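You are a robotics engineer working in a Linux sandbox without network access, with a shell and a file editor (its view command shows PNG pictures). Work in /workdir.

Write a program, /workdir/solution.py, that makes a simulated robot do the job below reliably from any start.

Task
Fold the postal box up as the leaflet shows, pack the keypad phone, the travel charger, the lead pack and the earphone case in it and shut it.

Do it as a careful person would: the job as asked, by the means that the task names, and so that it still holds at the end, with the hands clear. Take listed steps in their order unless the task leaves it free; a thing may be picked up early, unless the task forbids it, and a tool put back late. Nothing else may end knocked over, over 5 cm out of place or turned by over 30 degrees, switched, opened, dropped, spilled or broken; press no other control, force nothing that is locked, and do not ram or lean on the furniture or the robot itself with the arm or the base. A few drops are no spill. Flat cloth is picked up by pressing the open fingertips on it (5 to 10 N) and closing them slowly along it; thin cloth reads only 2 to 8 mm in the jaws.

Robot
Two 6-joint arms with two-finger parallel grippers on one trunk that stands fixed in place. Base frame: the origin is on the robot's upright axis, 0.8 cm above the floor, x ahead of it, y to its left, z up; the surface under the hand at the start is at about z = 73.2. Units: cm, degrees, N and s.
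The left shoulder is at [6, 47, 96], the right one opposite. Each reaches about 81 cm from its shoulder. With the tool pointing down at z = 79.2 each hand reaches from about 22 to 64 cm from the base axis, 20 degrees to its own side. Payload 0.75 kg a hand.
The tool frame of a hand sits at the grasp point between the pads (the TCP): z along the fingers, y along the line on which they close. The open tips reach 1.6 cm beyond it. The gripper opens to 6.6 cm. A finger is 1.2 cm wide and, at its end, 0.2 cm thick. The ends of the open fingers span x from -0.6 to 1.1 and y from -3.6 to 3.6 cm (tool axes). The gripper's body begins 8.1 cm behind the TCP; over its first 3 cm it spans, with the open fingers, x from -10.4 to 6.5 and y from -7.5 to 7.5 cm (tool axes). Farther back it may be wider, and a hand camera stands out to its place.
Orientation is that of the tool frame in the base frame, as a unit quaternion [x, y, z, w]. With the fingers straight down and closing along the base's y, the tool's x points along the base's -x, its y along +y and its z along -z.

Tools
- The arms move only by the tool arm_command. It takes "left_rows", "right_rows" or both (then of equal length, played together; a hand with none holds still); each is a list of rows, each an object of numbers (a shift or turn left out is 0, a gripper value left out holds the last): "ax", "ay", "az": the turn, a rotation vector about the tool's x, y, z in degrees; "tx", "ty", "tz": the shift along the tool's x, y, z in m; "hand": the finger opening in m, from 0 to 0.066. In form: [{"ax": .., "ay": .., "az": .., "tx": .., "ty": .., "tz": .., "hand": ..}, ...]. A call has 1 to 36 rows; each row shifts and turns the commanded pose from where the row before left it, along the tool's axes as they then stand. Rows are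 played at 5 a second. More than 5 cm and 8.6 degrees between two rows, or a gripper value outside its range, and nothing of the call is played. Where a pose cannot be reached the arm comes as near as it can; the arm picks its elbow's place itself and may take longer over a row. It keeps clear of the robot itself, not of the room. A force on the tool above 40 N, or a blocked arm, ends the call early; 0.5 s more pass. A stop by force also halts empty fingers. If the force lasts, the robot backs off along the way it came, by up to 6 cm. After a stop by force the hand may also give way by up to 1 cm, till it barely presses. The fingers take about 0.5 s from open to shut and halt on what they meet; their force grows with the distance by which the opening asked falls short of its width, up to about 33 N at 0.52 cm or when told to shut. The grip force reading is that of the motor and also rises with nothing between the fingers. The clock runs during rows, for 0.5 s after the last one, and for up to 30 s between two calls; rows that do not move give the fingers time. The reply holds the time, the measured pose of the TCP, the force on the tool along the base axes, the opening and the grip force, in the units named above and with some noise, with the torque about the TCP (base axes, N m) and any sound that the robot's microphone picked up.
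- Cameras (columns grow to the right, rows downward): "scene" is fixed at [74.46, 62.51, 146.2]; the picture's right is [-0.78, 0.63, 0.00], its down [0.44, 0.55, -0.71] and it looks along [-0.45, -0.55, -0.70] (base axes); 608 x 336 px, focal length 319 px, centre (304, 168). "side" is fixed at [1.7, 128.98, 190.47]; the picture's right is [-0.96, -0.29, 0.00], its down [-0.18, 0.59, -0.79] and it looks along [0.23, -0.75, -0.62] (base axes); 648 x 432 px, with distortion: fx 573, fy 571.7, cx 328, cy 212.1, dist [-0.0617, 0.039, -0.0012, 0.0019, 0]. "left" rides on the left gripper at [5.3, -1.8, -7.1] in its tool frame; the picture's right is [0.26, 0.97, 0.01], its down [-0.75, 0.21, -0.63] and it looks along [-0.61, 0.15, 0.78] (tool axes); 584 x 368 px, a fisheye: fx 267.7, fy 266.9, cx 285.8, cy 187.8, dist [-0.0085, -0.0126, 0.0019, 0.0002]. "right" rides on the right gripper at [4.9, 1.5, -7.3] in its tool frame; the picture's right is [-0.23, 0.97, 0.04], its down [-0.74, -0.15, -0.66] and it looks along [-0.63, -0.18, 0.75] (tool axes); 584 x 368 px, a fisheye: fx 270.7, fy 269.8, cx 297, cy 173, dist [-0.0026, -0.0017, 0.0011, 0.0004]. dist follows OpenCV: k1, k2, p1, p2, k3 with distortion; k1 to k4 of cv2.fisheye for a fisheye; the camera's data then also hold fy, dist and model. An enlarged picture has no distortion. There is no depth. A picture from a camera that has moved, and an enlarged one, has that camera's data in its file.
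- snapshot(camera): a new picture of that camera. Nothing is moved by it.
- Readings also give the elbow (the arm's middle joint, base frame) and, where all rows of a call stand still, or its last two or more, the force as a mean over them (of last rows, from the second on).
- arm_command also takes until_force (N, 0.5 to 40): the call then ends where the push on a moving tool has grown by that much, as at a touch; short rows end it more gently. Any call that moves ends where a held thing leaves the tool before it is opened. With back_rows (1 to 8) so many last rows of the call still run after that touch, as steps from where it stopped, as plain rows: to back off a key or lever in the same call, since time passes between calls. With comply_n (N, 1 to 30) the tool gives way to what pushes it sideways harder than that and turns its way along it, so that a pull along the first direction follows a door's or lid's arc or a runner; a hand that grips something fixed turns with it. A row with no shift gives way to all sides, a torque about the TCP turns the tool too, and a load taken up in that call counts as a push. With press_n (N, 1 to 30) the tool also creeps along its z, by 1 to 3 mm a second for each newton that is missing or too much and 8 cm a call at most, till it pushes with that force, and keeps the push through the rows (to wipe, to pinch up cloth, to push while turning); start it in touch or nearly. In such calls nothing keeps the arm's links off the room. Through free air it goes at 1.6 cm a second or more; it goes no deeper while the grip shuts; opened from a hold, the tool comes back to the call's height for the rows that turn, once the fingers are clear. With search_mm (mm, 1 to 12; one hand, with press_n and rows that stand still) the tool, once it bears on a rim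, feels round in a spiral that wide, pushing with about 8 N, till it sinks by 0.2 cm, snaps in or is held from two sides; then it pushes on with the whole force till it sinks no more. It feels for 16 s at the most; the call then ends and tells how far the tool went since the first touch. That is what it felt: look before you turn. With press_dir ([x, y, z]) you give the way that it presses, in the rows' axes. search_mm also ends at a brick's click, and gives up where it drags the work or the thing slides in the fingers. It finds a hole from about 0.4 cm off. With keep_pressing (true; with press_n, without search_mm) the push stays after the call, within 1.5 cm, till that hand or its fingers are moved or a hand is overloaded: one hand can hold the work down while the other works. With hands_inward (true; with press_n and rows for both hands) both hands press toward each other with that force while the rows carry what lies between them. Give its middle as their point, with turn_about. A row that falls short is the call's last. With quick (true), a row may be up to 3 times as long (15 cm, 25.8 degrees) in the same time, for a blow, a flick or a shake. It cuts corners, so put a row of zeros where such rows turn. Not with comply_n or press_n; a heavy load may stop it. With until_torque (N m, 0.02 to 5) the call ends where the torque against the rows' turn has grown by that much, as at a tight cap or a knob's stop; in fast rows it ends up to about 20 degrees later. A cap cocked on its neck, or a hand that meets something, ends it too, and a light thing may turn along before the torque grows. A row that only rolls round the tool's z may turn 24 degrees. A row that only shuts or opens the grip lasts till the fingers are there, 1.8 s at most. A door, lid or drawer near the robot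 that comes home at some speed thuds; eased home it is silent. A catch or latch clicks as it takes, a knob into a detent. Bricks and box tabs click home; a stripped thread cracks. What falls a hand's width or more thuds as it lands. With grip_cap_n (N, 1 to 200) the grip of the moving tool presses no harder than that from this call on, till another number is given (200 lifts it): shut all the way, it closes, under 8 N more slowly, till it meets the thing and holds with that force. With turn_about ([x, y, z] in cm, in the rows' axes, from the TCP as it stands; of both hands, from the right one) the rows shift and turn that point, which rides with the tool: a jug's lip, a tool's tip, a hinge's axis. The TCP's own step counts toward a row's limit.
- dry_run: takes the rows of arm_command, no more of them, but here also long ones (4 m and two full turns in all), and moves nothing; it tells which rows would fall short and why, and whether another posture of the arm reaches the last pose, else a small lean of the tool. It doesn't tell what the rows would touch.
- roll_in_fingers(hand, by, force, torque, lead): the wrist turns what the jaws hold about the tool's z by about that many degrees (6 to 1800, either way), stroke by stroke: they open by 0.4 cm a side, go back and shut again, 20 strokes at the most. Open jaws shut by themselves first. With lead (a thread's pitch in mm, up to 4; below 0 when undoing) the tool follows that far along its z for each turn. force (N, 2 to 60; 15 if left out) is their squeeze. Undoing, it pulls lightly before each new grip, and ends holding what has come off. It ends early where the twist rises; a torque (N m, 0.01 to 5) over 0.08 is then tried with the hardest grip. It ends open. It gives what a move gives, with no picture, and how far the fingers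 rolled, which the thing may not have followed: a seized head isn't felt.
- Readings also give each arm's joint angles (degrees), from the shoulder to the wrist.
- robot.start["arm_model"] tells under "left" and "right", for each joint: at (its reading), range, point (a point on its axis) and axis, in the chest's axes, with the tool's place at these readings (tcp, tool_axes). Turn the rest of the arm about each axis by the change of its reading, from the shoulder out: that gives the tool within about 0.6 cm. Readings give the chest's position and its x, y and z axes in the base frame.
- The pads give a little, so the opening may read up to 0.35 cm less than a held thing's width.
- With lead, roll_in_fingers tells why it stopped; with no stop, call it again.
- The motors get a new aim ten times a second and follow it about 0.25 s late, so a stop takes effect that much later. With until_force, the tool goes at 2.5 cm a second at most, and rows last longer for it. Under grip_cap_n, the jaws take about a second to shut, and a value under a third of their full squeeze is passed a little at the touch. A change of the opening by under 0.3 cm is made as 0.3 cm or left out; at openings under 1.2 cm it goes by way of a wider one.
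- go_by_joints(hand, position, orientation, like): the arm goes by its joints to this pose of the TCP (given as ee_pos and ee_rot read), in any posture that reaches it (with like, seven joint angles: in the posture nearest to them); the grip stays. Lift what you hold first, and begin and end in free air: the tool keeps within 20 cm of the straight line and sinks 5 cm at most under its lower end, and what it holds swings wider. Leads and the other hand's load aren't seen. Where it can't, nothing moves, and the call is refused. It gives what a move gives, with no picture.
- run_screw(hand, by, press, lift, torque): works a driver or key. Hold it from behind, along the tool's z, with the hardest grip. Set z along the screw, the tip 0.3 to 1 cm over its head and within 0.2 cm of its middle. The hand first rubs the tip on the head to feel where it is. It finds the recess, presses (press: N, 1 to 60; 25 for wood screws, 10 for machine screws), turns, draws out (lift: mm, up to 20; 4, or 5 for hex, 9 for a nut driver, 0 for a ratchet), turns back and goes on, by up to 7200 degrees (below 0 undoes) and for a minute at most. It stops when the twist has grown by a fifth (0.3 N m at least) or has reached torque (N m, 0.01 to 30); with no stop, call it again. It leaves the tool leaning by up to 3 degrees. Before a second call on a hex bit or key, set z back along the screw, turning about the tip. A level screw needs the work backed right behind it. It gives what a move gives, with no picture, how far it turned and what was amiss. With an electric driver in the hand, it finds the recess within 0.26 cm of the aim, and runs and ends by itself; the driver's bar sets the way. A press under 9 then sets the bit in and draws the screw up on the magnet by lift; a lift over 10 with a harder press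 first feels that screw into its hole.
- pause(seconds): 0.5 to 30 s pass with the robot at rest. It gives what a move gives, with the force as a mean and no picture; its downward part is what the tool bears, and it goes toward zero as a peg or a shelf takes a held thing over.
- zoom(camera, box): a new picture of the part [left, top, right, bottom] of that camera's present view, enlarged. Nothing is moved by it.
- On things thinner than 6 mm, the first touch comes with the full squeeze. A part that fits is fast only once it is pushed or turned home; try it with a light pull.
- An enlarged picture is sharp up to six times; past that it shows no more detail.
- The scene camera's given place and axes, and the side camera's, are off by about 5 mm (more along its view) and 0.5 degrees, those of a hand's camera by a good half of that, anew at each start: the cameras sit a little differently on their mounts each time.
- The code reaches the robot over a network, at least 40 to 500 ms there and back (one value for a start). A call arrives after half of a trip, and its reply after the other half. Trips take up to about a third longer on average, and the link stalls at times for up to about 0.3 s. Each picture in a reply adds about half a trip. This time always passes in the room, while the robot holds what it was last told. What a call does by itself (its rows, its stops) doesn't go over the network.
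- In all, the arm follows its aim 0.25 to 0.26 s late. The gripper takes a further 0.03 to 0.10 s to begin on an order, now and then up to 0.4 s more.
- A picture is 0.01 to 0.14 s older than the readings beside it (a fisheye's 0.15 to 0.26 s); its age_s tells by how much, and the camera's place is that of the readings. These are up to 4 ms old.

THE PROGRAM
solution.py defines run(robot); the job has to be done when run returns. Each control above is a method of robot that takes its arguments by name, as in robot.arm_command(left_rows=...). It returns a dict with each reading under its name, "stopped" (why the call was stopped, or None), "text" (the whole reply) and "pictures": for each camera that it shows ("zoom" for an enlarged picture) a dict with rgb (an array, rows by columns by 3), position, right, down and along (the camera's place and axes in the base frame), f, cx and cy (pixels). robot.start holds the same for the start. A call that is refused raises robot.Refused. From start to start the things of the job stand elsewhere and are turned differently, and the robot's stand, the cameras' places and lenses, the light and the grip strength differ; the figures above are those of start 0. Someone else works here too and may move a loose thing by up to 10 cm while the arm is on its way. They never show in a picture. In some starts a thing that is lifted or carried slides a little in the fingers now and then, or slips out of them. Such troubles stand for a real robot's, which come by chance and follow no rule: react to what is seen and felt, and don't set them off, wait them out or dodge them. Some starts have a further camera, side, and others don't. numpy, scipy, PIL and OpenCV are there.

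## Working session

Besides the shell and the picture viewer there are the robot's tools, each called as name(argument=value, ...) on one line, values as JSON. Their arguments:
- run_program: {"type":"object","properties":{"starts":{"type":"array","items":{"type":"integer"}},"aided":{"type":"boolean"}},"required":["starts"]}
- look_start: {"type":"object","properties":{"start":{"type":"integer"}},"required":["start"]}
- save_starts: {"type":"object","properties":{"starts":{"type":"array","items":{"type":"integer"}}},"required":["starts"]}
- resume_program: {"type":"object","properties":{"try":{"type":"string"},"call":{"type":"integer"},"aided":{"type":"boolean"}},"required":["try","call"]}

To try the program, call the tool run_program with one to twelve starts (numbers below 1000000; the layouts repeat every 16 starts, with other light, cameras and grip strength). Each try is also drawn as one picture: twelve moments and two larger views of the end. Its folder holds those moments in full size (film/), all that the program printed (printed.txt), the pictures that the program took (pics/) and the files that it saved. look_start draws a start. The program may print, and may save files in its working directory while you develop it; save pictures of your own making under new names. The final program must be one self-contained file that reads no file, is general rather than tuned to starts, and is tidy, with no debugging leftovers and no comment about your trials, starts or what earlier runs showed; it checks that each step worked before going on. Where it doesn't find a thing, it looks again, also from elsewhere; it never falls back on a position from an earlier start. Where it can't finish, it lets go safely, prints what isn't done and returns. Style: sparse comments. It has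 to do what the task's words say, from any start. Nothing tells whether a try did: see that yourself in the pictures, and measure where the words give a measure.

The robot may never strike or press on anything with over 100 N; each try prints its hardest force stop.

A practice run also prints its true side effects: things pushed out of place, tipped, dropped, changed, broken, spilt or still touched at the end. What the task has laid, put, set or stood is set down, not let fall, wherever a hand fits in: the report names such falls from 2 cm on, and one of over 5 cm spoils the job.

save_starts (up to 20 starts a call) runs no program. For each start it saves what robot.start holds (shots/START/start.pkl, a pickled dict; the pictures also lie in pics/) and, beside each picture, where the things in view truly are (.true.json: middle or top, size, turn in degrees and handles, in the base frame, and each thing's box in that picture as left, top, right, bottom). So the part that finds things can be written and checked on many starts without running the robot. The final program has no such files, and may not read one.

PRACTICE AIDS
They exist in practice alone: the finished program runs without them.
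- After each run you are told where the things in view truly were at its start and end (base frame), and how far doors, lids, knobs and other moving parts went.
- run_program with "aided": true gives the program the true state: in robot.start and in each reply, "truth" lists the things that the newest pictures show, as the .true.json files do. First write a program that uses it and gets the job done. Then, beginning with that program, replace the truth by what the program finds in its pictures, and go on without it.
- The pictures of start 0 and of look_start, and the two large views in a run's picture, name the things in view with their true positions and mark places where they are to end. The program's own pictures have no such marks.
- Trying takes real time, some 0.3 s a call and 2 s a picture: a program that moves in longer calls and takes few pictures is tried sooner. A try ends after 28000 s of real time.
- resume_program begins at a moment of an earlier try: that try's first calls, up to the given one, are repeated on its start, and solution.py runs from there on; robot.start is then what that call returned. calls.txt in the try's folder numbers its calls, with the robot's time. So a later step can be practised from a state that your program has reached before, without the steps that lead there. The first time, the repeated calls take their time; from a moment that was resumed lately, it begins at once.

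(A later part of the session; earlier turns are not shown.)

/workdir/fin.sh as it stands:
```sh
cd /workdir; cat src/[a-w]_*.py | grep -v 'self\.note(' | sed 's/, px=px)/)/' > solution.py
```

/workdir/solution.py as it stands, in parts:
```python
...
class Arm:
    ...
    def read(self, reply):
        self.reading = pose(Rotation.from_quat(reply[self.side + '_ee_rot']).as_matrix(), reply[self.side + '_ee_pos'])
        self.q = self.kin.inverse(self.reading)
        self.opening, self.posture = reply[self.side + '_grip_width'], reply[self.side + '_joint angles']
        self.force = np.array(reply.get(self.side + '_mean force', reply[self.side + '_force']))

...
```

```bash
cd /workdir && bash fin.sh && cp solution.py old/solution_115.py && rm -rf old/src_115 && cp -r src old/src_115 && wc solution.py && python3 -c "import ast,sys;ast.parse(open('solution.py').read())" && grep -n "truth\|open(\|dev\b" solution.py | head; diff old/solution_111.py solution.py
```

```text
  2145  12705 107134 solution.py
386c386
< # Rough length, width and height, and the colour that marks each thing.
---
> # Rough length, width and height, and the colour that marks each thing, taken loosely or strictly.
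388,391c388,391
<     'keypad phone': ((11.2, 4.85, 1.65), lambda r, g, b, pale: r > 1.12 * g + np.maximum(g - b, 0) + 6),
<     'lead pack': ((9.5, 4.5, 2.0), lambda r, g, b, pale: g > 1.1 * np.maximum(r, b) + 5),
<     'earphone case': ((5.65, 5.05, 2.05), lambda r, g, b, pale: (b - r > np.minimum(0.65 * r + 6, 30)) & (b - g > np.minimum(0.3 * g, 17))),
<     'travel charger': ((5.8, 3.65, 2.1), lambda r, g, b, pale: (pale > 0.5) & (g < 0.58 * (r + b))),
---
>     'keypad phone': ((11.2, 4.85, 1.65), lambda r, g, b, pale, strict: r > (1.12 + 0.06 * strict) * g + (1 + strict) * np.maximum(g - b, 0) + 6),
>     'lead pack': ((9.5, 4.5, 2.0), lambda r, g, b, pale, strict: g > (1.1 + 0.15 * strict) * np.maximum(r, b) + 5),
>     'earphone case': ((5.65, 5.05, 2.05), lambda r, g, b, pale, strict: (b - r > np.minimum(0.65 * r + 6, 30) + 8 * strict) & (b - g > np.minimum(0.3 * g, 17))),
>     'travel charger': ((5.8, 3.65, 2.1), lambda r, g, b, pale, strict: (pale > 0.5) & (g < 0.58 * (r + b)) & (np.min([r, g, b], 0) > 135 * strict)),
834c834
<         marked = ITEMS[item.name][1](*cv2.split(self.colour), self.pale) | (self.pale > 0.5)
---
>         marked = ITEMS[item.name][1](*cv2.split(self.colour), self.pale, False) | (self.pale > 0.5)
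841,842c841,842
<         for pale in (self.pale, self.pale * (self.colour.min(2) > 135)):
<             px = np.argwhere(marks(*cv2.split(self.colour), pale) & (self.open > 0))[:, ::-1]
---
>         for strict in (False, True):
>             px = np.argwhere(marks(*cv2.split(self.colour), self.pale, strict) & (self.open > 0))[:, ::-1]
1465,1466c1465,1466
<     def find_item(self, name, sights, on_edge=False):
<         """Notes the thing where most of these pictures agree that it lies."""
---
>     def find_item(self, name, sights, on_edge=False, misled=()):
>         """Notes the thing where most of these pictures agree that it lies; a place that has misled counts less."""
1468c1468
<         found = [(weight, item) for sight in sights for weight, item in sight.spot(name, on_edge, self.table, self.top, self.scenery())
---
>         found = [(weight ** 0.5, item) for sight in sights for weight, item in sight.spot(name, on_edge, self.table, self.top, self.scenery())
1472c1472,1474
<             return entry[0] + sum(weight for weight, item in found if gap(item.place, entry[1].place)[0] < 1.5)
---
>             own, place = entry[0], entry[1].place
>             doubts = sum(gap(other, place)[0] < 4 for other in misled)
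>             return (own + sum(weight for weight, item in found if gap(item.place, place)[0] < 1.5)) * 0.2 ** doubts
1478c1480
<     def find_clutter(self, sights):
---
>     def find_clutter(self, sights, things):
1481c1483
<         known = self.fixtures + self.things() + self.box.solids(None, self.box.place)
---
>         known = self.fixtures + things + self.box.solids(None, self.box.place)
1560c1562,1565
<         self.find_clutter(toured + sights)
---
>         # From afar, other white things can pass for the charger.
>         rough = self.items['travel charger']
>         genuine = gap(rough.place, self.locate(rough.name).place)[0] < 12
>         self.find_clutter(toured + sights, self.things() + [rough.solid] * int(genuine))
1576,1577c1581,1582
<         def found(sights):
<             return self.find_item(name, sights) or attempt > 2 and self.find_item(name, sights, True)
---
>         def found(sights, misled=()):
>             return self.find_item(name, sights, False, misled) or attempt > 2 and self.find_item(name, sights, True, misled)
1578a1584
>         tried = []
1580,1581c1586,1589
<             if name in self.items and found(self.peek(spaced_on(self.items[name].corners(1), 24), 20, 29, 20 + 4 * attempt)):
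<                 return self.items[name]
---
>             if name in self.items:
>                 if found(self.peek(spaced_on(self.items[name].corners(1), 24), 20, 29, 20 + 4 * attempt)):
>                     return self.items[name]
>                 tried.append(self.items[name].place)
1585,1586c1593,1594
<             if not found(self.overview()) and attempt:
<                 found(self.peek(block((35, 55), np.add((-8, 8), (35, -35, 12, -12)[attempt % 4]), [self.table]), 28, 38))
---
>             part = block((35, 55), np.add((-8, 8), (35, -35, 12, -12)[attempt % 4]), [self.table])
>             found(self.overview() + (self.peek(part, 28, 38) if attempt else []), tried)
```

run_program(starts=[350000,350017,350034,350051,350068,350085,350102,350119], aided=false)

```text
start 350000: the program ran to its end; ended at 1795 s after 1154 calls; force stops 0; side effects: none; picture: runs/116_start350000/film.png
truly, at the start (base frame, cm): postal box middle [42.2, -13.6, 73.3], turned -3.0 degrees; keypad phone middle [62.6, 30.7, 74.0], turned 178.0 degrees; postal box inside top [42.3, -13.4, 73.5], turned -3.0 degrees; travel charger middle [32.8, 31.3, 74.2], turned -72.0 degrees; lead pack middle [48.9, -38.0, 74.2], turned -176.0 degrees; earphone case middle [39.4, -38.6, 74.2], turned 81.0 degrees; postal box inner wall middle [41.3, -30.2, 73.3], turned to -0.0 degrees (shut 90.0, open 0.0); postal box wall top middle [41.5, -27.5, 73.3], turned to -0.0 degrees (shut 90.0, open 0.0); postal box front wall middle [41.6, -24.7, 73.3], turned to -0.0 degrees (shut 90.0, open 0.0); postal box right front ear middle [55.2, -25.6, 73.3], turned to -0.0 degrees (shut 90.0, open 0.0); postal box left front ear middle [28.0, -24.1, 73.3], turned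 to -0.0 degrees (shut 90.0, open 0.0); postal box left lid wing middle [30.9, 9.1, 73.3], turned to 0.0 degrees (shut 90.0, open 0.0); postal box left back ear middle [29.3, -1.8, 73.3], turned to 0.0 degrees (shut 90.0, open 0.0); postal box right side middle [55.8, -14.4, 73.3], turned to 0.0 degrees (shut 90.0, open 0.0); postal box left side middle [28.6, -12.8, 73.3], turned to 0.0 degrees (shut 90.0, open 0.0); postal box lid middle [43.5, 8.1, 73.3], turned to 0.0 degrees (shut 90.0, open 0.0)
truly, at the end (base frame, cm): postal box middle [43.6, 7.4, 73.3], turned -23.0 degrees; keypad phone middle [41.9, 13.1, 74.3], turned -114.0 degrees; travel charger middle [47.4, 2.5, 74.5], turned -114.0 degrees; lead pack middle [38.1, 6.7, 74.5], turned 67.0 degrees; earphone case middle [50.7, 8.4, 74.5], turned -23.0 degrees; postal box left back ear middle [39.2, 18.4, 75.8], turned to 89.4 degrees (shut 90.0, open 0.0); postal box left lid wing middle [34.1, 12.0, 76.0], turned to 94.5 degrees (shut 90.0, open 0.0); postal box left side middle [33.3, 11.8, 75.8], turned to 90.0 degrees (shut 90.0, open 0.0); postal box back wall middle [47.0, 15.4, 75.8], turned to 87.6 degrees (shut 90.0, open 0.0); postal box lid middle [43.8, 8.1, 77.9], turned to 94.7 degrees (shut 90.0, open 0.0); postal box wall top middle [40.2, -0.3, 78.3], turned to 80.5 degrees (shut 90.0, open 0.0); postal box front wall middle [40.1, -0.6, 75.8], turned to 89.5 degrees (shut 90.0, open 0.0); postal box lid flap middle [40.6, 0.5, 75.5], turned to 85.0 degrees (shut 90.0, open 0.0); postal box inner wall middle [40.4, 0.1, 75.9], turned to 98.5 degrees (shut 90.0, open 0.0); postal box right lid wing middle [53.5, 3.6, 76.0], turned to 91.0 degrees (shut 90.0, open 0.0); postal box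 right side middle [53.8, 3.0, 75.8], turned to 90.3 degrees (shut 90.0, open 0.0)
truly, parts that move: postal box inner wall turns from 90 (shut) to 0 (open) degrees: -0 at the start, -0 to 110.9 on the way, 98.5 at the end; postal box wall top turns from 90 (shut) to 0 (open) degrees: -0 at the start, -0 to 98.1 on the way, 80.5 at the end; postal box front wall turns from 90 (shut) to 0 (open) degrees: -0 at the start, -0 to 90.8 on the way, 89.5 at the end; postal box right front ear turns from 90 (shut) to 0 (open) degrees: -0 at the start, -78.9 to 165.2 on the way, 89.6 at the end; postal box left front ear turns from 90 (shut) to 0 (open) degrees: -0 at the start, -77.2 to 166.3 on the way, 89.6 at the end; postal box left lid wing turns from 90 (shut) to 0 (open) degrees: 0 at the start, 0 to 170.8 on the way, 94.5 at the end; postal box left back ear turns from 90 (shut) to 0 (open) degrees: 0 at the start, -77.2 to 168.3 on the way, 89.4 at the end; postal box right side turns from 90 (shut) to 0 (open) degrees: 0 at the start, 0 to 161.5 on the way, 90.3 at the end

start 350017: the program ran to its end; ended at 1645 s after 1056 calls; force stops 1, the hardest at 40 N; side effects: none; picture: runs/116_start350017/film.png
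truly, at the start (base frame, cm): postal box middle [44.1, -1.0, 75.1], turned -172.0 degrees; keypad phone middle [52.5, -42.3, 75.7], turned -91.0 degrees; postal box inside top [44.2, -1.2, 75.2], turned -172.0 degrees; travel charger middle [38.2, 28.1, 76.0], turned 116.0 degrees; lead pack middle [28.1, 26.5, 75.9], turned -83.0 degrees; earphone case middle [67.6, -35.5, 75.9], turned -66.0 degrees; postal box right front ear middle [29.2, 8.3, 75.1], turned to -0.0 degrees (shut 90.0, open 0.0); postal box right lid wing middle [34.6, -24.5, 75.1], turned to 0.0 degrees (shut 90.0, open 0.0); postal box wall top middle [42.3, 12.8, 75.1], turned to -0.0 degrees (shut 90.0, open 0.0); postal box inner wall middle [41.9, 15.5, 75.1], turned to -0.0 degrees (shut 90.0, open 0.0); postal box lid middle [47.1, -22.5, 75.1], turned to 0.0 degrees (shut 90.0, open 0.0); postal box front wall middle [42.7, 10.0, 75.1], turned to -0.0 degrees (shut 90.0, open 0.0); postal box right back ear middle [32.2, -13.8, 75.1], turned to 0.0 degrees (shut 90.0, open 0.0); postal box lid flap middle [48.4, -32.6, 75.1], turned to 0.0 degrees (shut 90.0, open 0.0); postal box back wall middle [45.6, -12.0, 75.1], turned to -0.0 degrees (shut 90.0, open 0.0); postal box right side middle [30.7, -2.8, 75.1], turned to 0.0 degrees (shut 90.0, open 0.0)
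truly, at the end (base frame, cm): postal box middle [44.8, 1.6, 75.1], turned 159.0 degrees; keypad phone middle [46.9, -3.7, 76.0], turned 69.0 degrees; postal box inside top [44.8, 1.4, 75.2], turned 159.0 degrees; lead pack middle [49.5, 2.9, 76.2], turned 69.0 degrees; earphone case middle [37.8, 0.2, 76.2], turned -21.0 degrees; postal box right front ear middle [40.1, 12.4, 77.6], turned to 89.6 degrees (shut 90.0, open 0.0); postal box wall top middle [47.8, 9.4, 80.1], turned to 79.9 degrees (shut 90.0, open 0.0); postal box right side middle [34.4, 5.6, 77.6], turned to 89.6 degrees (shut 90.0, open 0.0); postal box back wall middle [41.7, -6.6, 77.6], turned to 87.7 degrees (shut 90.0, open 0.0); postal box front wall middle [48.0, 9.7, 77.6], turned to 89.5 degrees (shut 90.0, open 0.0); postal box right lid wing middle [34.7, 5.1, 77.7], turned to 88.6 degrees (shut 90.0, open 0.0); postal box inner wall middle [47.7, 9.0, 77.7], turned to 99.2 degrees (shut 90.0, open 0.0); postal box lid flap middle [47.5, 8.6, 77.3], turned to 85.2 degrees (shut 90.0, open 0.0); postal box left back ear middle [49.7, -9.2, 77.5], turned to 89.5 degrees (shut 90.0, open 0.0); postal box right back ear middle [34.0, -3.1, 77.6], turned to 89.7 degrees (shut 90.0, open 0.0); postal box lid middle [44.6, 1.0, 79.7], turned to 94.6 degrees (shut 90.0, open 0.0)
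truly, parts that move: postal box right front ear turns from 90 (shut) to 0 (open) degrees: -0 at the start, -78.9 to 167.8 on the way, 89.6 at the end; postal box right lid wing turns from 90 (shut) to 0 (open) degrees: 0 at the start, 0 to 169.5 on the way, 88.6 at the end; postal box wall top turns from 90 (shut) to 0 (open) degrees: -0 at the start, -0 to 98.1 on the way, 79.9 at the end; postal box inner wall turns from 90 (shut) to 0 (open) degrees: -0 at the start, -0.1 to 106.2 on the way, 99.2 at the end; postal box lid turns from 90 (shut) to 0 (open) degrees: 0 at the start, -0.4 to 94.6 on the way, 94.6 at the end; postal box front wall turns from 90 (shut) to 0 (open) degrees: -0 at the start, -0 to 91.1 on the way, 89.5 at the end; postal box right back ear turns from 90 (shut) to 0 (open) degrees: 0 at the start, -78.9 to 169.7 on the way, 89.7 at the end; postal box lid flap turns from 90 (shut) to 0 (open) degrees: 0 at the start, 0 to 125.3 on the way, 85.2 at the end
trying again: stopped in row 4 (right hand): the force on the tool passed its limit at 40 N (the readings are from after the stop); the commanded pose is now the measured one

start 350034: the program ran to its end; ended at 1777 s after 1092 calls; force stops 0; side effects: none; picture: runs/116_start350034/film.png
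truly, at the start (base frame, cm): postal box middle [38.7, -1.3, 74.0], turned 140.0 degrees; keypad phone middle [38.5, 40.2, 74.7], turned -29.0 degrees; postal box inside top [38.6, -1.5, 74.1], turned 140.0 degrees; travel charger middle [25.7, 26.3, 74.9], turned -51.0 degrees; lead pack middle [52.4, -27.7, 74.8], turned -64.0 degrees; earphone case middle [60.1, -41.7, 74.9], turned 87.0 degrees; postal box right front ear middle [35.5, 16.0, 74.0], turned to -0.0 degrees (shut 90.0, open 0.0); postal box front wall middle [45.9, 7.2, 74.0], turned to -0.0 degrees (shut 90.0, open 0.0); postal box wall top middle [47.7, 9.3, 74.0], turned to -0.0 degrees (shut 90.0, open 0.0); postal box inner wall middle [49.4, 11.4, 74.0], turned to -0.0 degrees (shut 90.0, open 0.0); postal box right side middle [28.3, 7.4, 74.0], turned to 0.0 degrees (shut 90.0, open 0.0); postal box back wall middle [31.5, -9.8, 74.0], turned to -0.0 degrees (shut 90.0, open 0.0); postal box lid middle [24.7, -18.0, 74.0], turned to -0.0 degrees (shut 90.0, open 0.0); postal box left back ear middle [42.0, -18.6, 74.0], turned to 0.0 degrees (shut 90.0, open 0.0); postal box left front ear middle [56.3, -1.5, 74.0], turned to -0.0 degrees (shut 90.0, open 0.0); postal box right back ear middle [21.2, -1.1, 74.0], turned to 0.0 degrees (shut 90.0, open 0.0)
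truly, at the end (base frame, cm): postal box middle [39.8, -4.1, 74.0], turned 162.0 degrees; keypad phone middle [42.2, -9.3, 75.0], turned 73.0 degrees; postal box inside top [39.7, -4.2, 74.1], turned 162.0 degrees; travel charger middle [35.6, 0.7, 75.2], turned 73.0 degrees; lead pack middle [45.0, -2.9, 75.1], turned 72.0 degrees; earphone case middle [33.0, -6.0, 75.2], turned 162.0 degrees; postal box back wall middle [37.1, -12.4, 76.5], turned to 87.5 degrees (shut 90.0, open 0.0); postal box left back ear middle [45.2, -14.6, 76.4], turned to 89.5 degrees (shut 90.0, open 0.0); postal box right back ear middle [29.2, -9.4, 76.5], turned to 89.4 degrees (shut 90.0, open 0.0); postal box lid middle [39.5, -4.8, 78.6], turned to 94.3 degrees (shut 90.0, open 0.0); postal box wall top middle [42.3, 3.9, 79.0], turned to 80.1 degrees (shut 90.0, open 0.0); postal box left lid wing middle [49.8, -7.8, 76.7], turned to 89.1 degrees (shut 90.0, open 0.0); postal box front wall middle [42.4, 4.2, 76.5], turned to 89.5 degrees (shut 90.0, open 0.0); postal box left side middle [50.3, -7.5, 76.5], turned to 90.3 degrees (shut 90.0, open 0.0); postal box inner wall middle [42.2, 3.5, 76.6], turned to 98.9 degrees (shut 90.0, open 0.0); postal box lid flap middle [42.1, 3.1, 76.4], turned to 85.5 degrees (shut 90.0, open 0.0)
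truly, parts that move: postal box right front ear turns from 90 (shut) to 0 (open) degrees: -0 at the start, -78.9 to 170.7 on the way, 89.6 at the end; postal box front wall turns from 90 (shut) to 0 (open) degrees: -0 at the start, -0 to 91 on the way, 89.5 at the end; postal box wall top turns from 90 (shut) to 0 (open) degrees: -0 at the start, -0 to 98.2 on the way, 80.1 at the end; postal box inner wall turns from 90 (shut) to 0 (open) degrees: -0 at the start, -0 to 111.2 on the way, 98.9 at the end; postal box right side turns from 90 (shut) to 0 (open) degrees: 0 at the start, 0 to 161.6 on the way, 89.6 at the end; postal box back wall turns from 90 (shut) to 0 (open) degrees: -0 at the start, -0.5 to 90.6 on the way, 87.5 at the end; postal box lid turns from 90 (shut) to 0 (open) degrees: -0 at the start, -0.4 to 94.3 on the way, 94.3 at the end; postal box left back ear turns from 90 (shut) to 0 (open) degrees: 0 at the start, -78.9 to 170.2 on the way, 89.5 at the end

start 350051: the program ran to its end; ended at 1901 s after 999 calls; force stops 0; side effects: none; picture: runs/116_start350051/film.png
truly, at the start (base frame, cm): postal box middle [38.6, 10.2, 75.1], turned -179.0 degrees; keypad phone middle [59.2, 43.2, 75.8], turned -23.0 degrees; postal box inside top [38.6, 10.0, 75.2], turned -179.0 degrees; travel charger middle [59.5, -24.5, 76.0], turned -156.0 degrees; lead pack middle [44.8, 36.4, 75.9], turned 133.0 degrees; earphone case middle [61.3, -39.0, 75.9], turned 76.0 degrees; postal box lid middle [38.9, -11.5, 75.1], turned to 0.0 degrees (shut 90.0, open 0.0); postal box right lid wing middle [26.3, -12.0, 75.1], turned to 0.0 degrees (shut 90.0, open 0.0); postal box back wall middle [38.8, -0.9, 75.1], turned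 to -0.0 degrees (shut 90.0, open 0.0); postal box right back ear middle [25.2, -1.0, 75.1], turned to 0.0 degrees (shut 90.0, open 0.0); postal box lid flap middle [39.0, -21.7, 75.1], turned to 0.0 degrees (shut 90.0, open 0.0); postal box left lid wing middle [51.5, -11.7, 75.1], turned to 0.0 degrees (shut 90.0, open 0.0); postal box wall top middle [38.5, 24.1, 75.1], turned to -0.0 degrees (shut 90.0, open 0.0); postal box front wall middle [38.5, 21.3, 75.1], turned to -0.0 degrees (shut 90.0, open 0.0); postal box inner wall middle [38.4, 26.9, 75.1], turned to -0.0 degrees (shut 90.0, open 0.0); postal box left back ear middle [52.4, -0.7, 75.1], turned to 0.0 degrees (shut 90.0, open 0.0)
truly, at the end (base frame, cm): postal box middle [39.7, 3.9, 75.1], turned -162.0 degrees; keypad phone middle [44.5, 1.0, 76.1], turned 109.0 degrees; postal box inside top [39.7, 3.7, 75.2], turned -162.0 degrees; travel charger middle [33.9, 5.5, 76.3], turned 108.0 degrees; lead pack middle [43.0, 8.0, 76.2], turned -72.0 degrees; earphone case middle [35.0, -1.4, 76.2], turned -162.0 degrees; postal box wall top middle [37.1, 11.8, 80.0], turned to 80.0 degrees (shut 90.0, open 0.0); postal box front wall middle [37.0, 12.1, 77.5], turned to 89.5 degrees (shut 90.0, open 0.0); postal box inner wall middle [37.2, 11.5, 77.7], turned to 99.0 degrees (shut 90.0, open 0.0); postal box lid flap middle [37.4, 11.1, 77.4], turned to 85.9 degrees (shut 90.0, open 0.0); postal box right front ear middle [29.3, 9.3, 77.5], turned to 89.6 degrees (shut 90.0, open 0.0); postal box right back ear middle [34.3, -6.6, 77.5], turned to 90.4 degrees (shut 90.0, open 0.0); postal box lid middle [39.9, 3.3, 79.7], turned to 94.0 degrees (shut 90.0, open 0.0); postal box left side middle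 [50.3, 7.3, 77.5], turned to 91.0 degrees (shut 90.0, open 0.0); postal box back wall middle [42.4, -4.4, 77.5], turned to 88.1 degrees (shut 90.0, open 0.0); postal box left lid wing middle [49.9, 6.8, 77.8], turned to 92.9 degrees (shut 90.0, open 0.0)
truly, parts that move: postal box lid turns from 90 (shut) to 0 (open) degrees: 0 at the start, -0.3 to 94 on the way, 94 at the end; postal box right lid wing turns from 90 (shut) to 0 (open) degrees: 0 at the start, 0 to 168.1 on the way, 92.6 at the end; postal box back wall turns from 90 (shut) to 0 (open) degrees: -0 at the start, -0.9 to 90.6 on the way, 88.1 at the end; postal box right back ear turns from 90 (shut) to 0 (open) degrees: 0 at the start, -78.5 to 169.6 on the way, 90.4 at the end; postal box lid flap turns from 90 (shut) to 0 (open) degrees: 0 at the start, 0 to 124.5 on the way, 85.9 at the end; postal box left lid wing turns from 90 (shut) to 0 (open) degrees: 0 at the start, 0 to 172 on the way, 92.9 at the end; postal box wall top turns from 90 (shut) to 0 (open) degrees: -0 at the start, -0 to 98.7 on the way, 80 at the end; postal box front wall turns from 90 (shut) to 0 (open) degrees: -0 at the start, -0 to 91.1 on the way, 89.5 at the end

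start 350068: the program ran to its end; ended at 2713 s after 1795 calls; force stops 0; side effects: none; picture: runs/116_start350068/film.png
truly, at the start (base frame, cm): postal box middle [31.4, -5.3, 74.6], turned 155.0 degrees; keypad phone middle [34.4, 35.5, 75.2], turned 55.0 degrees; postal box inside top [31.3, -5.4, 74.7], turned 155.0 degrees; travel charger middle [45.7, -45.8, 75.5], turned 134.0 degrees; lead pack middle [48.8, -36.0, 75.5], turned 154.0 degrees; earphone case middle [48.8, 23.0, 75.5], turned -8.0 degrees; postal box left back ear middle [39.0, -21.0, 74.6], turned to 0.0 degrees (shut 90.0, open 0.0); postal box left lid wing middle [33.5, -30.6, 74.6], turned to 0.0 degrees (shut 90.0, open 0.0); postal box left side middle [43.7, -11.0, 74.6], turned to 0.0 degrees (shut 90.0, open 0.0); postal box back wall middle [26.7, -15.3, 74.6], turned to -0.0 degrees (shut 90.0, open 0.0); postal box lid middle [22.2, -25.0, 74.6], turned to -0.0 degrees (shut 90.0, open 0.0); postal box right front ear middle [23.8, 10.7, 74.6], turned to -0.0 degrees (shut 90.0, open 0.0); postal box front wall middle [36.1, 4.8, 74.6], turned to -0.0 degrees (shut 90.0, open 0.0); postal box wall top middle [37.2, 7.4, 74.6], turned to -0.0 degrees (shut 90.0, open 0.0); postal box lid flap middle [18.0, -34.2, 74.6], turned to 0.0 degrees (shut 90.0, open 0.0); postal box inner wall middle [38.4, 9.8, 74.6], turned to -0.0 degrees (shut 90.0, open 0.0)
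truly, at the end (base frame, cm): postal box middle [39.4, 18.7, 74.6], turned -175.0 degrees; keypad phone middle [34.4, 35.5, 75.2], turned 55.0 degrees; postal box inside top [39.4, 18.5, 74.7], turned -175.0 degrees; travel charger middle [45.7, -45.8, 75.5], turned 134.0 degrees; lead pack middle [56.1, -36.6, 75.5], turned 154.0 degrees; earphone case middle [48.2, 31.1, 75.5], turned 5.0 degrees; postal box wall top middle [38.6, 27.0, 79.5], turned to 80.7 degrees (shut 90.0, open 0.0); postal box right front ear middle [30.4, 26.2, 77.1], turned to 89.6 degrees (shut 90.0, open 0.0); postal box front wall middle [38.6, 27.3, 77.0], turned to 89.5 degrees (shut 90.0, open 0.0); postal box inner wall middle [38.7, 26.6, 77.2], turned to 98.4 degrees (shut 90.0, open 0.0); postal box right side middle [28.2, 17.7, 77.0], turned to 88.7 degrees (shut 90.0, open 0.0); postal box left side middle [50.5, 19.6, 77.0], turned to 90.1 degrees (shut 90.0, open 0.0); postal box right back ear middle [31.7, 9.6, 77.1], turned to 89.3 degrees (shut 90.0, open 0.0); postal box lid flap middle [41.4, -3.7, 90.0], turned to 60.6 degrees (shut 90.0, open 0.0); postal box left back ear middle [48.5, 11.1, 77.0], turned to 89.5 degrees (shut 90.0, open 0.0); postal box back wall middle [40.4, 7.6, 74.8], turned to 6.0 degrees (shut 90.0, open 0.0)
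truly, parts that move: postal box left back ear turns from 90 (shut) to 0 (open) degrees: 0 at the start, -78.9 to 169.8 on the way, 89.5 at the end; postal box left lid wing turns from 90 (shut) to 0 (open) degrees: 0 at the start, 0 to 170 on the way, 88.7 at the end; postal box left side turns from 90 (shut) to 0 (open) degrees: 0 at the start, 0 to 161.4 on the way, 90.1 at the end; postal box back wall turns from 90 (shut) to 0 (open) degrees: -0 at the start, -0.7 to 20.2 on the way, 6 at the end; postal box lid turns from 90 (shut) to 0 (open) degrees: -0 at the start, -0 to 95.2 on the way, 47.3 at the end; postal box right front ear turns from 90 (shut) to 0 (open) degrees: -0 at the start, -66.4 to 172 on the way, 89.6 at the end; postal box front wall turns from 90 (shut) to 0 (open) degrees: -0 at the start, -0 to 91.1 on the way, 89.5 at the end; postal box wall top turns from 90 (shut) to 0 (open) degrees: -0 at the start, -0.5 to 98.3 on the way, 80.7 at the end
trying again: the wing+ does not come up
trying again: the wing+ does not come up
trying again: the wing+ does not come up
the back does not stay folded
the back does not stay folded
the back does not stay folded
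the back does not stay folded
not done: find box again, raise back wall, pack, shut lid

start 350085: the program ran to its end; ended at 1932 s after 1238 calls; force stops 1, the hardest at 40 N; side effects: none; picture: runs/116_start350085/film.png
truly, at the start (base frame, cm): postal box middle [49.4, -2.5, 74.7], turned 180.0 degrees; keypad phone middle [35.5, 27.1, 75.3], turned 24.0 degrees; postal box inside top [49.4, -2.7, 74.8], turned 180.0 degrees; travel charger middle [37.9, -43.5, 75.6], turned -73.0 degrees; lead pack middle [49.2, 29.0, 75.6], turned 150.0 degrees; earphone case middle [64.8, -38.9, 75.6], turned -144.0 degrees; postal box right front ear middle [35.9, 8.8, 74.7], turned to -0.0 degrees (shut 90.0, open 0.0); postal box right side middle [35.8, -2.4, 74.7], turned to 0.0 degrees (shut 90.0, open 0.0); postal box right back ear middle [35.8, -13.5, 74.7], turned to 0.0 degrees (shut 90.0, open 0.0); postal box wall top middle [49.6, 11.4, 74.7], turned to -0.0 degrees (shut 90.0, open 0.0); postal box inner wall middle [49.6, 14.1, 74.7], turned to -0.0 degrees (shut 90.0, open 0.0); postal box front wall middle [49.5, 8.6, 74.7], turned to -0.0 degrees (shut 90.0, open 0.0); postal box right lid wing middle [36.7, -24.5, 74.7], turned to 0.0 degrees (shut 90.0, open 0.0); postal box back wall middle [49.4, -13.7, 74.7], turned to -0.0 degrees (shut 90.0, open 0.0); postal box lid middle [49.3, -24.3, 74.7], turned to 0.0 degrees (shut 90.0, open 0.0); postal box lid flap middle [49.2, -34.4, 74.7], turned to 0.0 degrees (shut 90.0, open 0.0)
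truly, at the end (base frame, cm): postal box middle [40.9, -0.8, 74.7], turned -1.0 degrees; keypad phone middle [37.4, 3.5, 75.6], turned 89.0 degrees; travel charger middle [44.9, -4.3, 76.5], turned 89.0 degrees; lead pack middle [36.7, -3.4, 75.9], turned -90.0 degrees; postal box wall top middle [40.7, -9.1, 79.6], turned to 80.0 degrees (shut 90.0, open 0.0); postal box front wall middle [40.7, -9.4, 77.1], turned to 89.5 degrees (shut 90.0, open 0.0); postal box inner wall middle [40.7, -8.7, 77.3], turned to 99.1 degrees (shut 90.0, open 0.0); postal box lid flap middle [40.8, -8.3, 77.0], turned to 85.4 degrees (shut 90.0, open 0.0); postal box back wall middle [41.0, 8.0, 77.1], turned to 87.7 degrees (shut 90.0, open 0.0); postal box left side middle [29.7, -0.6, 77.1], turned to 89.6 degrees (shut 90.0, open 0.0); postal box left lid wing middle [30.2, -0.1, 77.4], turned to 91.8 degrees (shut 90.0, open 0.0); postal box lid middle [40.9, -0.1, 79.3], turned to 94.4 degrees (shut 90.0, open 0.0); postal box right side middle [52.0, -0.9, 77.1], turned to 89.6 degrees (shut 90.0, open 0.0); postal box right lid wing middle [51.6, -0.5, 77.4], turned to 89.0 degrees (shut 90.0, open 0.0)
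truly, parts that move: postal box right front ear turns from 90 (shut) to 0 (open) degrees: -0 at the start, -78.4 to 167.6 on the way, 89.6 at the end; postal box right side turns from 90 (shut) to 0 (open) degrees: 0 at the start, 0 to 161 on the way, 89.6 at the end; postal box right back ear turns from 90 (shut) to 0 (open) degrees: 0 at the start, -78.4 to 169.7 on the way, 89.7 at the end; postal box wall top turns from 90 (shut) to 0 (open) degrees: -0 at the start, -0.9 to 98 on the way, 80 at the end; postal box inner wall turns from 90 (shut) to 0 (open) degrees: -0 at the start, -1.4 to 111.2 on the way, 99.1 at the end; postal box front wall turns from 90 (shut) to 0 (open) degrees: -0 at the start, -0 to 90.7 on the way, 89.5 at the end; postal box right lid wing turns from 90 (shut) to 0 (open) degrees: 0 at the start, 0 to 171.6 on the way, 89 at the end; postal box back wall turns from 90 (shut) to 0 (open) degrees: -0 at the start, -0.7 to 91.3 on the way, 87.7 at the end
trying again: the wing+ does not come up
trying again: stopped in row 7 (left hand): the force on the tool passed its limit at 40 N (the readings are from after the stop); the commanded pose is now the measured one

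start 350102: the program ran to its end; ended at 2001 s after 1057 calls; force stops 0; side effects: none; picture: runs/116_start350102/film.png
truly, at the start (base frame, cm): postal box middle [42.6, 4.8, 75.0], turned -170.0 degrees; keypad phone middle [28.9, 32.0, 75.7], turned 128.0 degrees; postal box inside top [42.6, 4.6, 75.1], turned -170.0 degrees; travel charger middle [50.0, 32.9, 75.8], turned 174.0 degrees; lead pack middle [46.4, -41.3, 75.8], turned -123.0 degrees; earphone case middle [38.7, -36.0, 75.8], turned -59.0 degrees; postal box right lid wing middle [33.9, -19.1, 75.0], turned to 0.0 degrees (shut 90.0, open 0.0); postal box right back ear middle [31.0, -8.4, 75.0], turned to 0.0 degrees (shut 90.0, open 0.0); postal box right front ear middle [27.2, 13.6, 75.0], turned to -0.0 degrees (shut 90.0, open 0.0); postal box lid middle [46.2, -16.6, 75.0], turned to 0.0 degrees (shut 90.0, open 0.0); postal box back wall middle [44.4, -6.2, 75.0], turned to -0.0 degrees (shut 90.0, open 0.0); postal box front wall middle [40.7, 15.7, 75.0], turned to -0.0 degrees (shut 90.0, open 0.0); postal box wall top middle [40.2, 18.5, 75.0], turned to -0.0 degrees (shut 90.0, open 0.0); postal box inner wall middle [39.7, 21.2, 75.0], turned to -0.0 degrees (shut 90.0, open 0.0); postal box right side middle [29.1, 2.5, 75.0], turned to 0.0 degrees (shut 90.0, open 0.0); postal box lid flap middle [48.0, -26.6, 75.0], turned to 0.0 degrees (shut 90.0, open 0.0)
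truly, at the end (base frame, cm): postal box middle [43.6, -6.8, 75.0], turned 154.0 degrees; keypad phone middle [44.4, -11.8, 76.0], turned -116.0 degrees; postal box inside top [43.5, -7.0, 75.1], turned 154.0 degrees; travel charger middle [40.7, -1.5, 76.1], turned -116.0 degrees; lead pack middle [48.9, -6.3, 76.1], turned 64.0 degrees; earphone case middle [36.5, -7.8, 76.1], turned 154.0 degrees; postal box back wall middle [39.7, -14.7, 77.4], turned to 87.6 degrees (shut 90.0, open 0.0); postal box left back ear middle [47.4, -18.0, 77.4], turned to 89.5 degrees (shut 90.0, open 0.0); postal box right back ear middle [32.4, -10.6, 77.4], turned to 89.4 degrees (shut 90.0, open 0.0); postal box lid middle [43.3, -7.4, 79.5], turned to 94.7 degrees (shut 90.0, open 0.0); postal box left lid wing middle [52.9, -11.9, 77.6], turned to 92.6 degrees (shut 90.0, open 0.0); postal box left side middle [53.6, -11.7, 77.4], turned to 90.5 degrees (shut 90.0, open 0.0); postal box right lid wing middle [33.9, -2.6, 77.6], turned to 95.8 degrees (shut 90.0, open 0.0); postal box right side middle [33.5, -1.9, 77.4], turned to 89.6 degrees (shut 90.0, open 0.0); postal box wall top middle [47.2, 0.7, 79.9], turned to 79.6 degrees (shut 90.0, open 0.0); postal box front wall middle [47.4, 1.0, 77.4], turned to 89.5 degrees (shut 90.0, open 0.0)
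truly, parts that move: postal box right lid wing turns from 90 (shut) to 0 (open) degrees: 0 at the start, 0 to 170 on the way, 95.8 at the end; postal box right back ear turns from 90 (shut) to 0 (open) degrees: 0 at the start, -78.6 to 172 on the way, 89.4 at the end; postal box right front ear turns from 90 (shut) to 0 (open) degrees: -0 at the start, -78.6 to 166.8 on the way, 89.6 at the end; postal box lid turns from 90 (shut) to 0 (open) degrees: 0 at the start, -0.4 to 94.7 on the way, 94.7 at the end; postal box back wall turns from 90 (shut) to 0 (open) degrees: -0 at the start, -0.5 to 91.1 on the way, 87.6 at the end; postal box front wall turns from 90 (shut) to 0 (open) degrees: -0 at the start, -0 to 90.9 on the way, 89.5 at the end; postal box wall top turns from 90 (shut) to 0 (open) degrees: -0 at the start, -0 to 98.5 on the way, 79.6 at the end; postal box inner wall turns from 90 (shut) to 0 (open) degrees: -0 at the start, -0 to 107.7 on the way, 99.5 at the end
trying again: the wing+ does not come up

start 350119: the program ran to its end; ended at 2064 s after 1138 calls; force stops 0; side effects: none; picture: runs/116_start350119/film.png
truly, at the start (base frame, cm): postal box middle [40.8, -4.4, 74.8], turned 177.0 degrees; keypad phone middle [38.4, 22.9, 75.4], turned -122.0 degrees; postal box inside top [40.8, -4.5, 74.9], turned 177.0 degrees; travel charger middle [61.0, 7.6, 75.7], turned 135.0 degrees; lead pack middle [32.9, -45.4, 75.6], turned -12.0 degrees; earphone case middle [49.0, -43.4, 75.6], turned 149.0 degrees; postal box front wall middle [41.4, 6.8, 74.8], turned to -0.0 degrees (shut 90.0, open 0.0); postal box right front ear middle [27.9, 7.7, 74.8], turned to -0.0 degrees (shut 90.0, open 0.0); postal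 box wall top middle [41.6, 9.5, 74.8], turned to -0.0 degrees (shut 90.0, open 0.0); postal box inner wall middle [41.7, 12.3, 74.8], turned to -0.0 degrees (shut 90.0, open 0.0); postal box right side middle [27.2, -3.6, 74.8], turned to 0.0 degrees (shut 90.0, open 0.0); postal box lid middle [39.5, -26.0, 74.8], turned to 0.0 degrees (shut 90.0, open 0.0); postal box lid flap middle [39.0, -36.2, 74.8], turned to 0.0 degrees (shut 90.0, open 0.0); postal box right lid wing middle [26.9, -25.6, 74.8], turned to 0.0 degrees (shut 90.0, open 0.0); postal box back wall middle [40.1, -15.5, 74.8], turned to -0.0 degrees (shut 90.0, open 0.0); postal box left front ear middle [55.0, 6.1, 74.8], turned to -0.0 degrees (shut 90.0, open 0.0)
truly, at the end (base frame, cm): postal box middle [47.6, -7.6, 74.8], turned 148.0 degrees; keypad phone middle [48.8, -13.7, 75.7], turned 58.0 degrees; travel charger middle [44.7, -2.0, 76.0], turned 59.0 degrees; lead pack middle [52.3, -7.7, 75.9], turned -122.0 degrees; postal box back wall middle [42.9, -15.1, 77.2], turned to 87.6 degrees (shut 90.0, open 0.0); postal box right back ear middle [36.0, -10.3, 77.2], turned to 89.4 degrees (shut 90.0, open 0.0); postal box lid middle [47.2, -8.2, 79.3], turned to 94.7 degrees (shut 90.0, open 0.0); postal box left lid wing middle [56.4, -13.6, 77.4], turned to 91.5 degrees (shut 90.0, open 0.0); postal box left side middle [57.0, -13.5, 77.2], turned to 90.2 degrees (shut 90.0, open 0.0); postal box right lid wing middle [38.3, -2.4, 77.4], turned to 91.6 degrees (shut 90.0, open 0.0); postal box right side middle [38.1, -1.7, 77.2], turned to 89.6 degrees (shut 90.0, open 0.0); postal box right front ear middle [45.0, 3.8, 77.2], turned to 89.6 degrees (shut 90.0, open 0.0); postal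 box wall top middle [52.0, -0.5, 79.7], turned to 80.6 degrees (shut 90.0, open 0.0); postal box lid flap middle [51.5, -1.2, 77.0], turned to 85.0 degrees (shut 90.0, open 0.0); postal box inner wall middle [51.8, -0.8, 77.4], turned to 98.5 degrees (shut 90.0, open 0.0); postal box front wall middle [52.1, -0.2, 77.2], turned to 89.5 degrees (shut 90.0, open 0.0)
truly, parts that move: postal box front wall turns from 90 (shut) to 0 (open) degrees: -0 at the start, -0 to 90.8 on the way, 89.5 at the end; postal box right front ear turns from 90 (shut) to 0 (open) degrees: -0 at the start, -77.7 to 166.3 on the way, 89.6 at the end; postal box wall top turns from 90 (shut) to 0 (open) degrees: -0 at the start, -0 to 98 on the way, 80.6 at the end; postal box inner wall turns from 90 (shut) to 0 (open) degrees: -0 at the start, -0.2 to 110.2 on the way, 98.5 at the end; postal box right side turns from 90 (shut) to 0 (open) degrees: 0 at the start, 0 to 160.7 on the way, 89.6 at the end; postal box lid turns from 90 (shut) to 0 (open) degrees: 0 at the start, -0.4 to 94.7 on the way, 94.7 at the end; postal box lid flap turns from 90 (shut) to 0 (open) degrees: 0 at the start, 0 to 126.4 on the way, 85 at the end; postal box right lid wing turns from 90 (shut) to 0 (open) degrees: 0 at the start, 0 to 166.6 on the way, 91.6 at the end
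```

```bash
cd /workdir && ls runs/116_start350068 && cat runs/116_start350068/printed.txt && ls runs/116_start350068/pics | wc -l && ls runs/116_start350068/film && wc -l src/*
```

```text
calls.txt
film
film.png
pics
printed.txt
solution.py
trying again: the wing+ does not come up
trying again: the wing+ does not come up
trying again: the wing+ does not come up
the back does not stay folded
the back does not stay folded
the back does not stay folded
the back does not stay folded
not done: find box again, raise back wall, pack, shut lid
1138
00_0s.png
01_69s.png
02_124s.png
03_269s.png
04_531s.png
05_809s.png
06_1010s.png
07_1369s.png
08_1776s.png
09_2214s.png
10_2455s.png
11_2713s.png
   207 src/a_base.py
    52 src/b_kin.py
   124 src/c_box.py
    28 src/c_item.py
   137 src/d_arm.py
   186 src/e_rig.py
   121 src/f_sight.py
   299 src/g_moves.py
    75 src/h_plan.py
   154 src/h_watch.py
   212 src/h_x_survey.py
   155 src/h_y_handle.py
   259 src/i_fold.py
   138 src/j_job.py
    27 src/x_dev.py
    88 src/x_job.py
  2262 total
```

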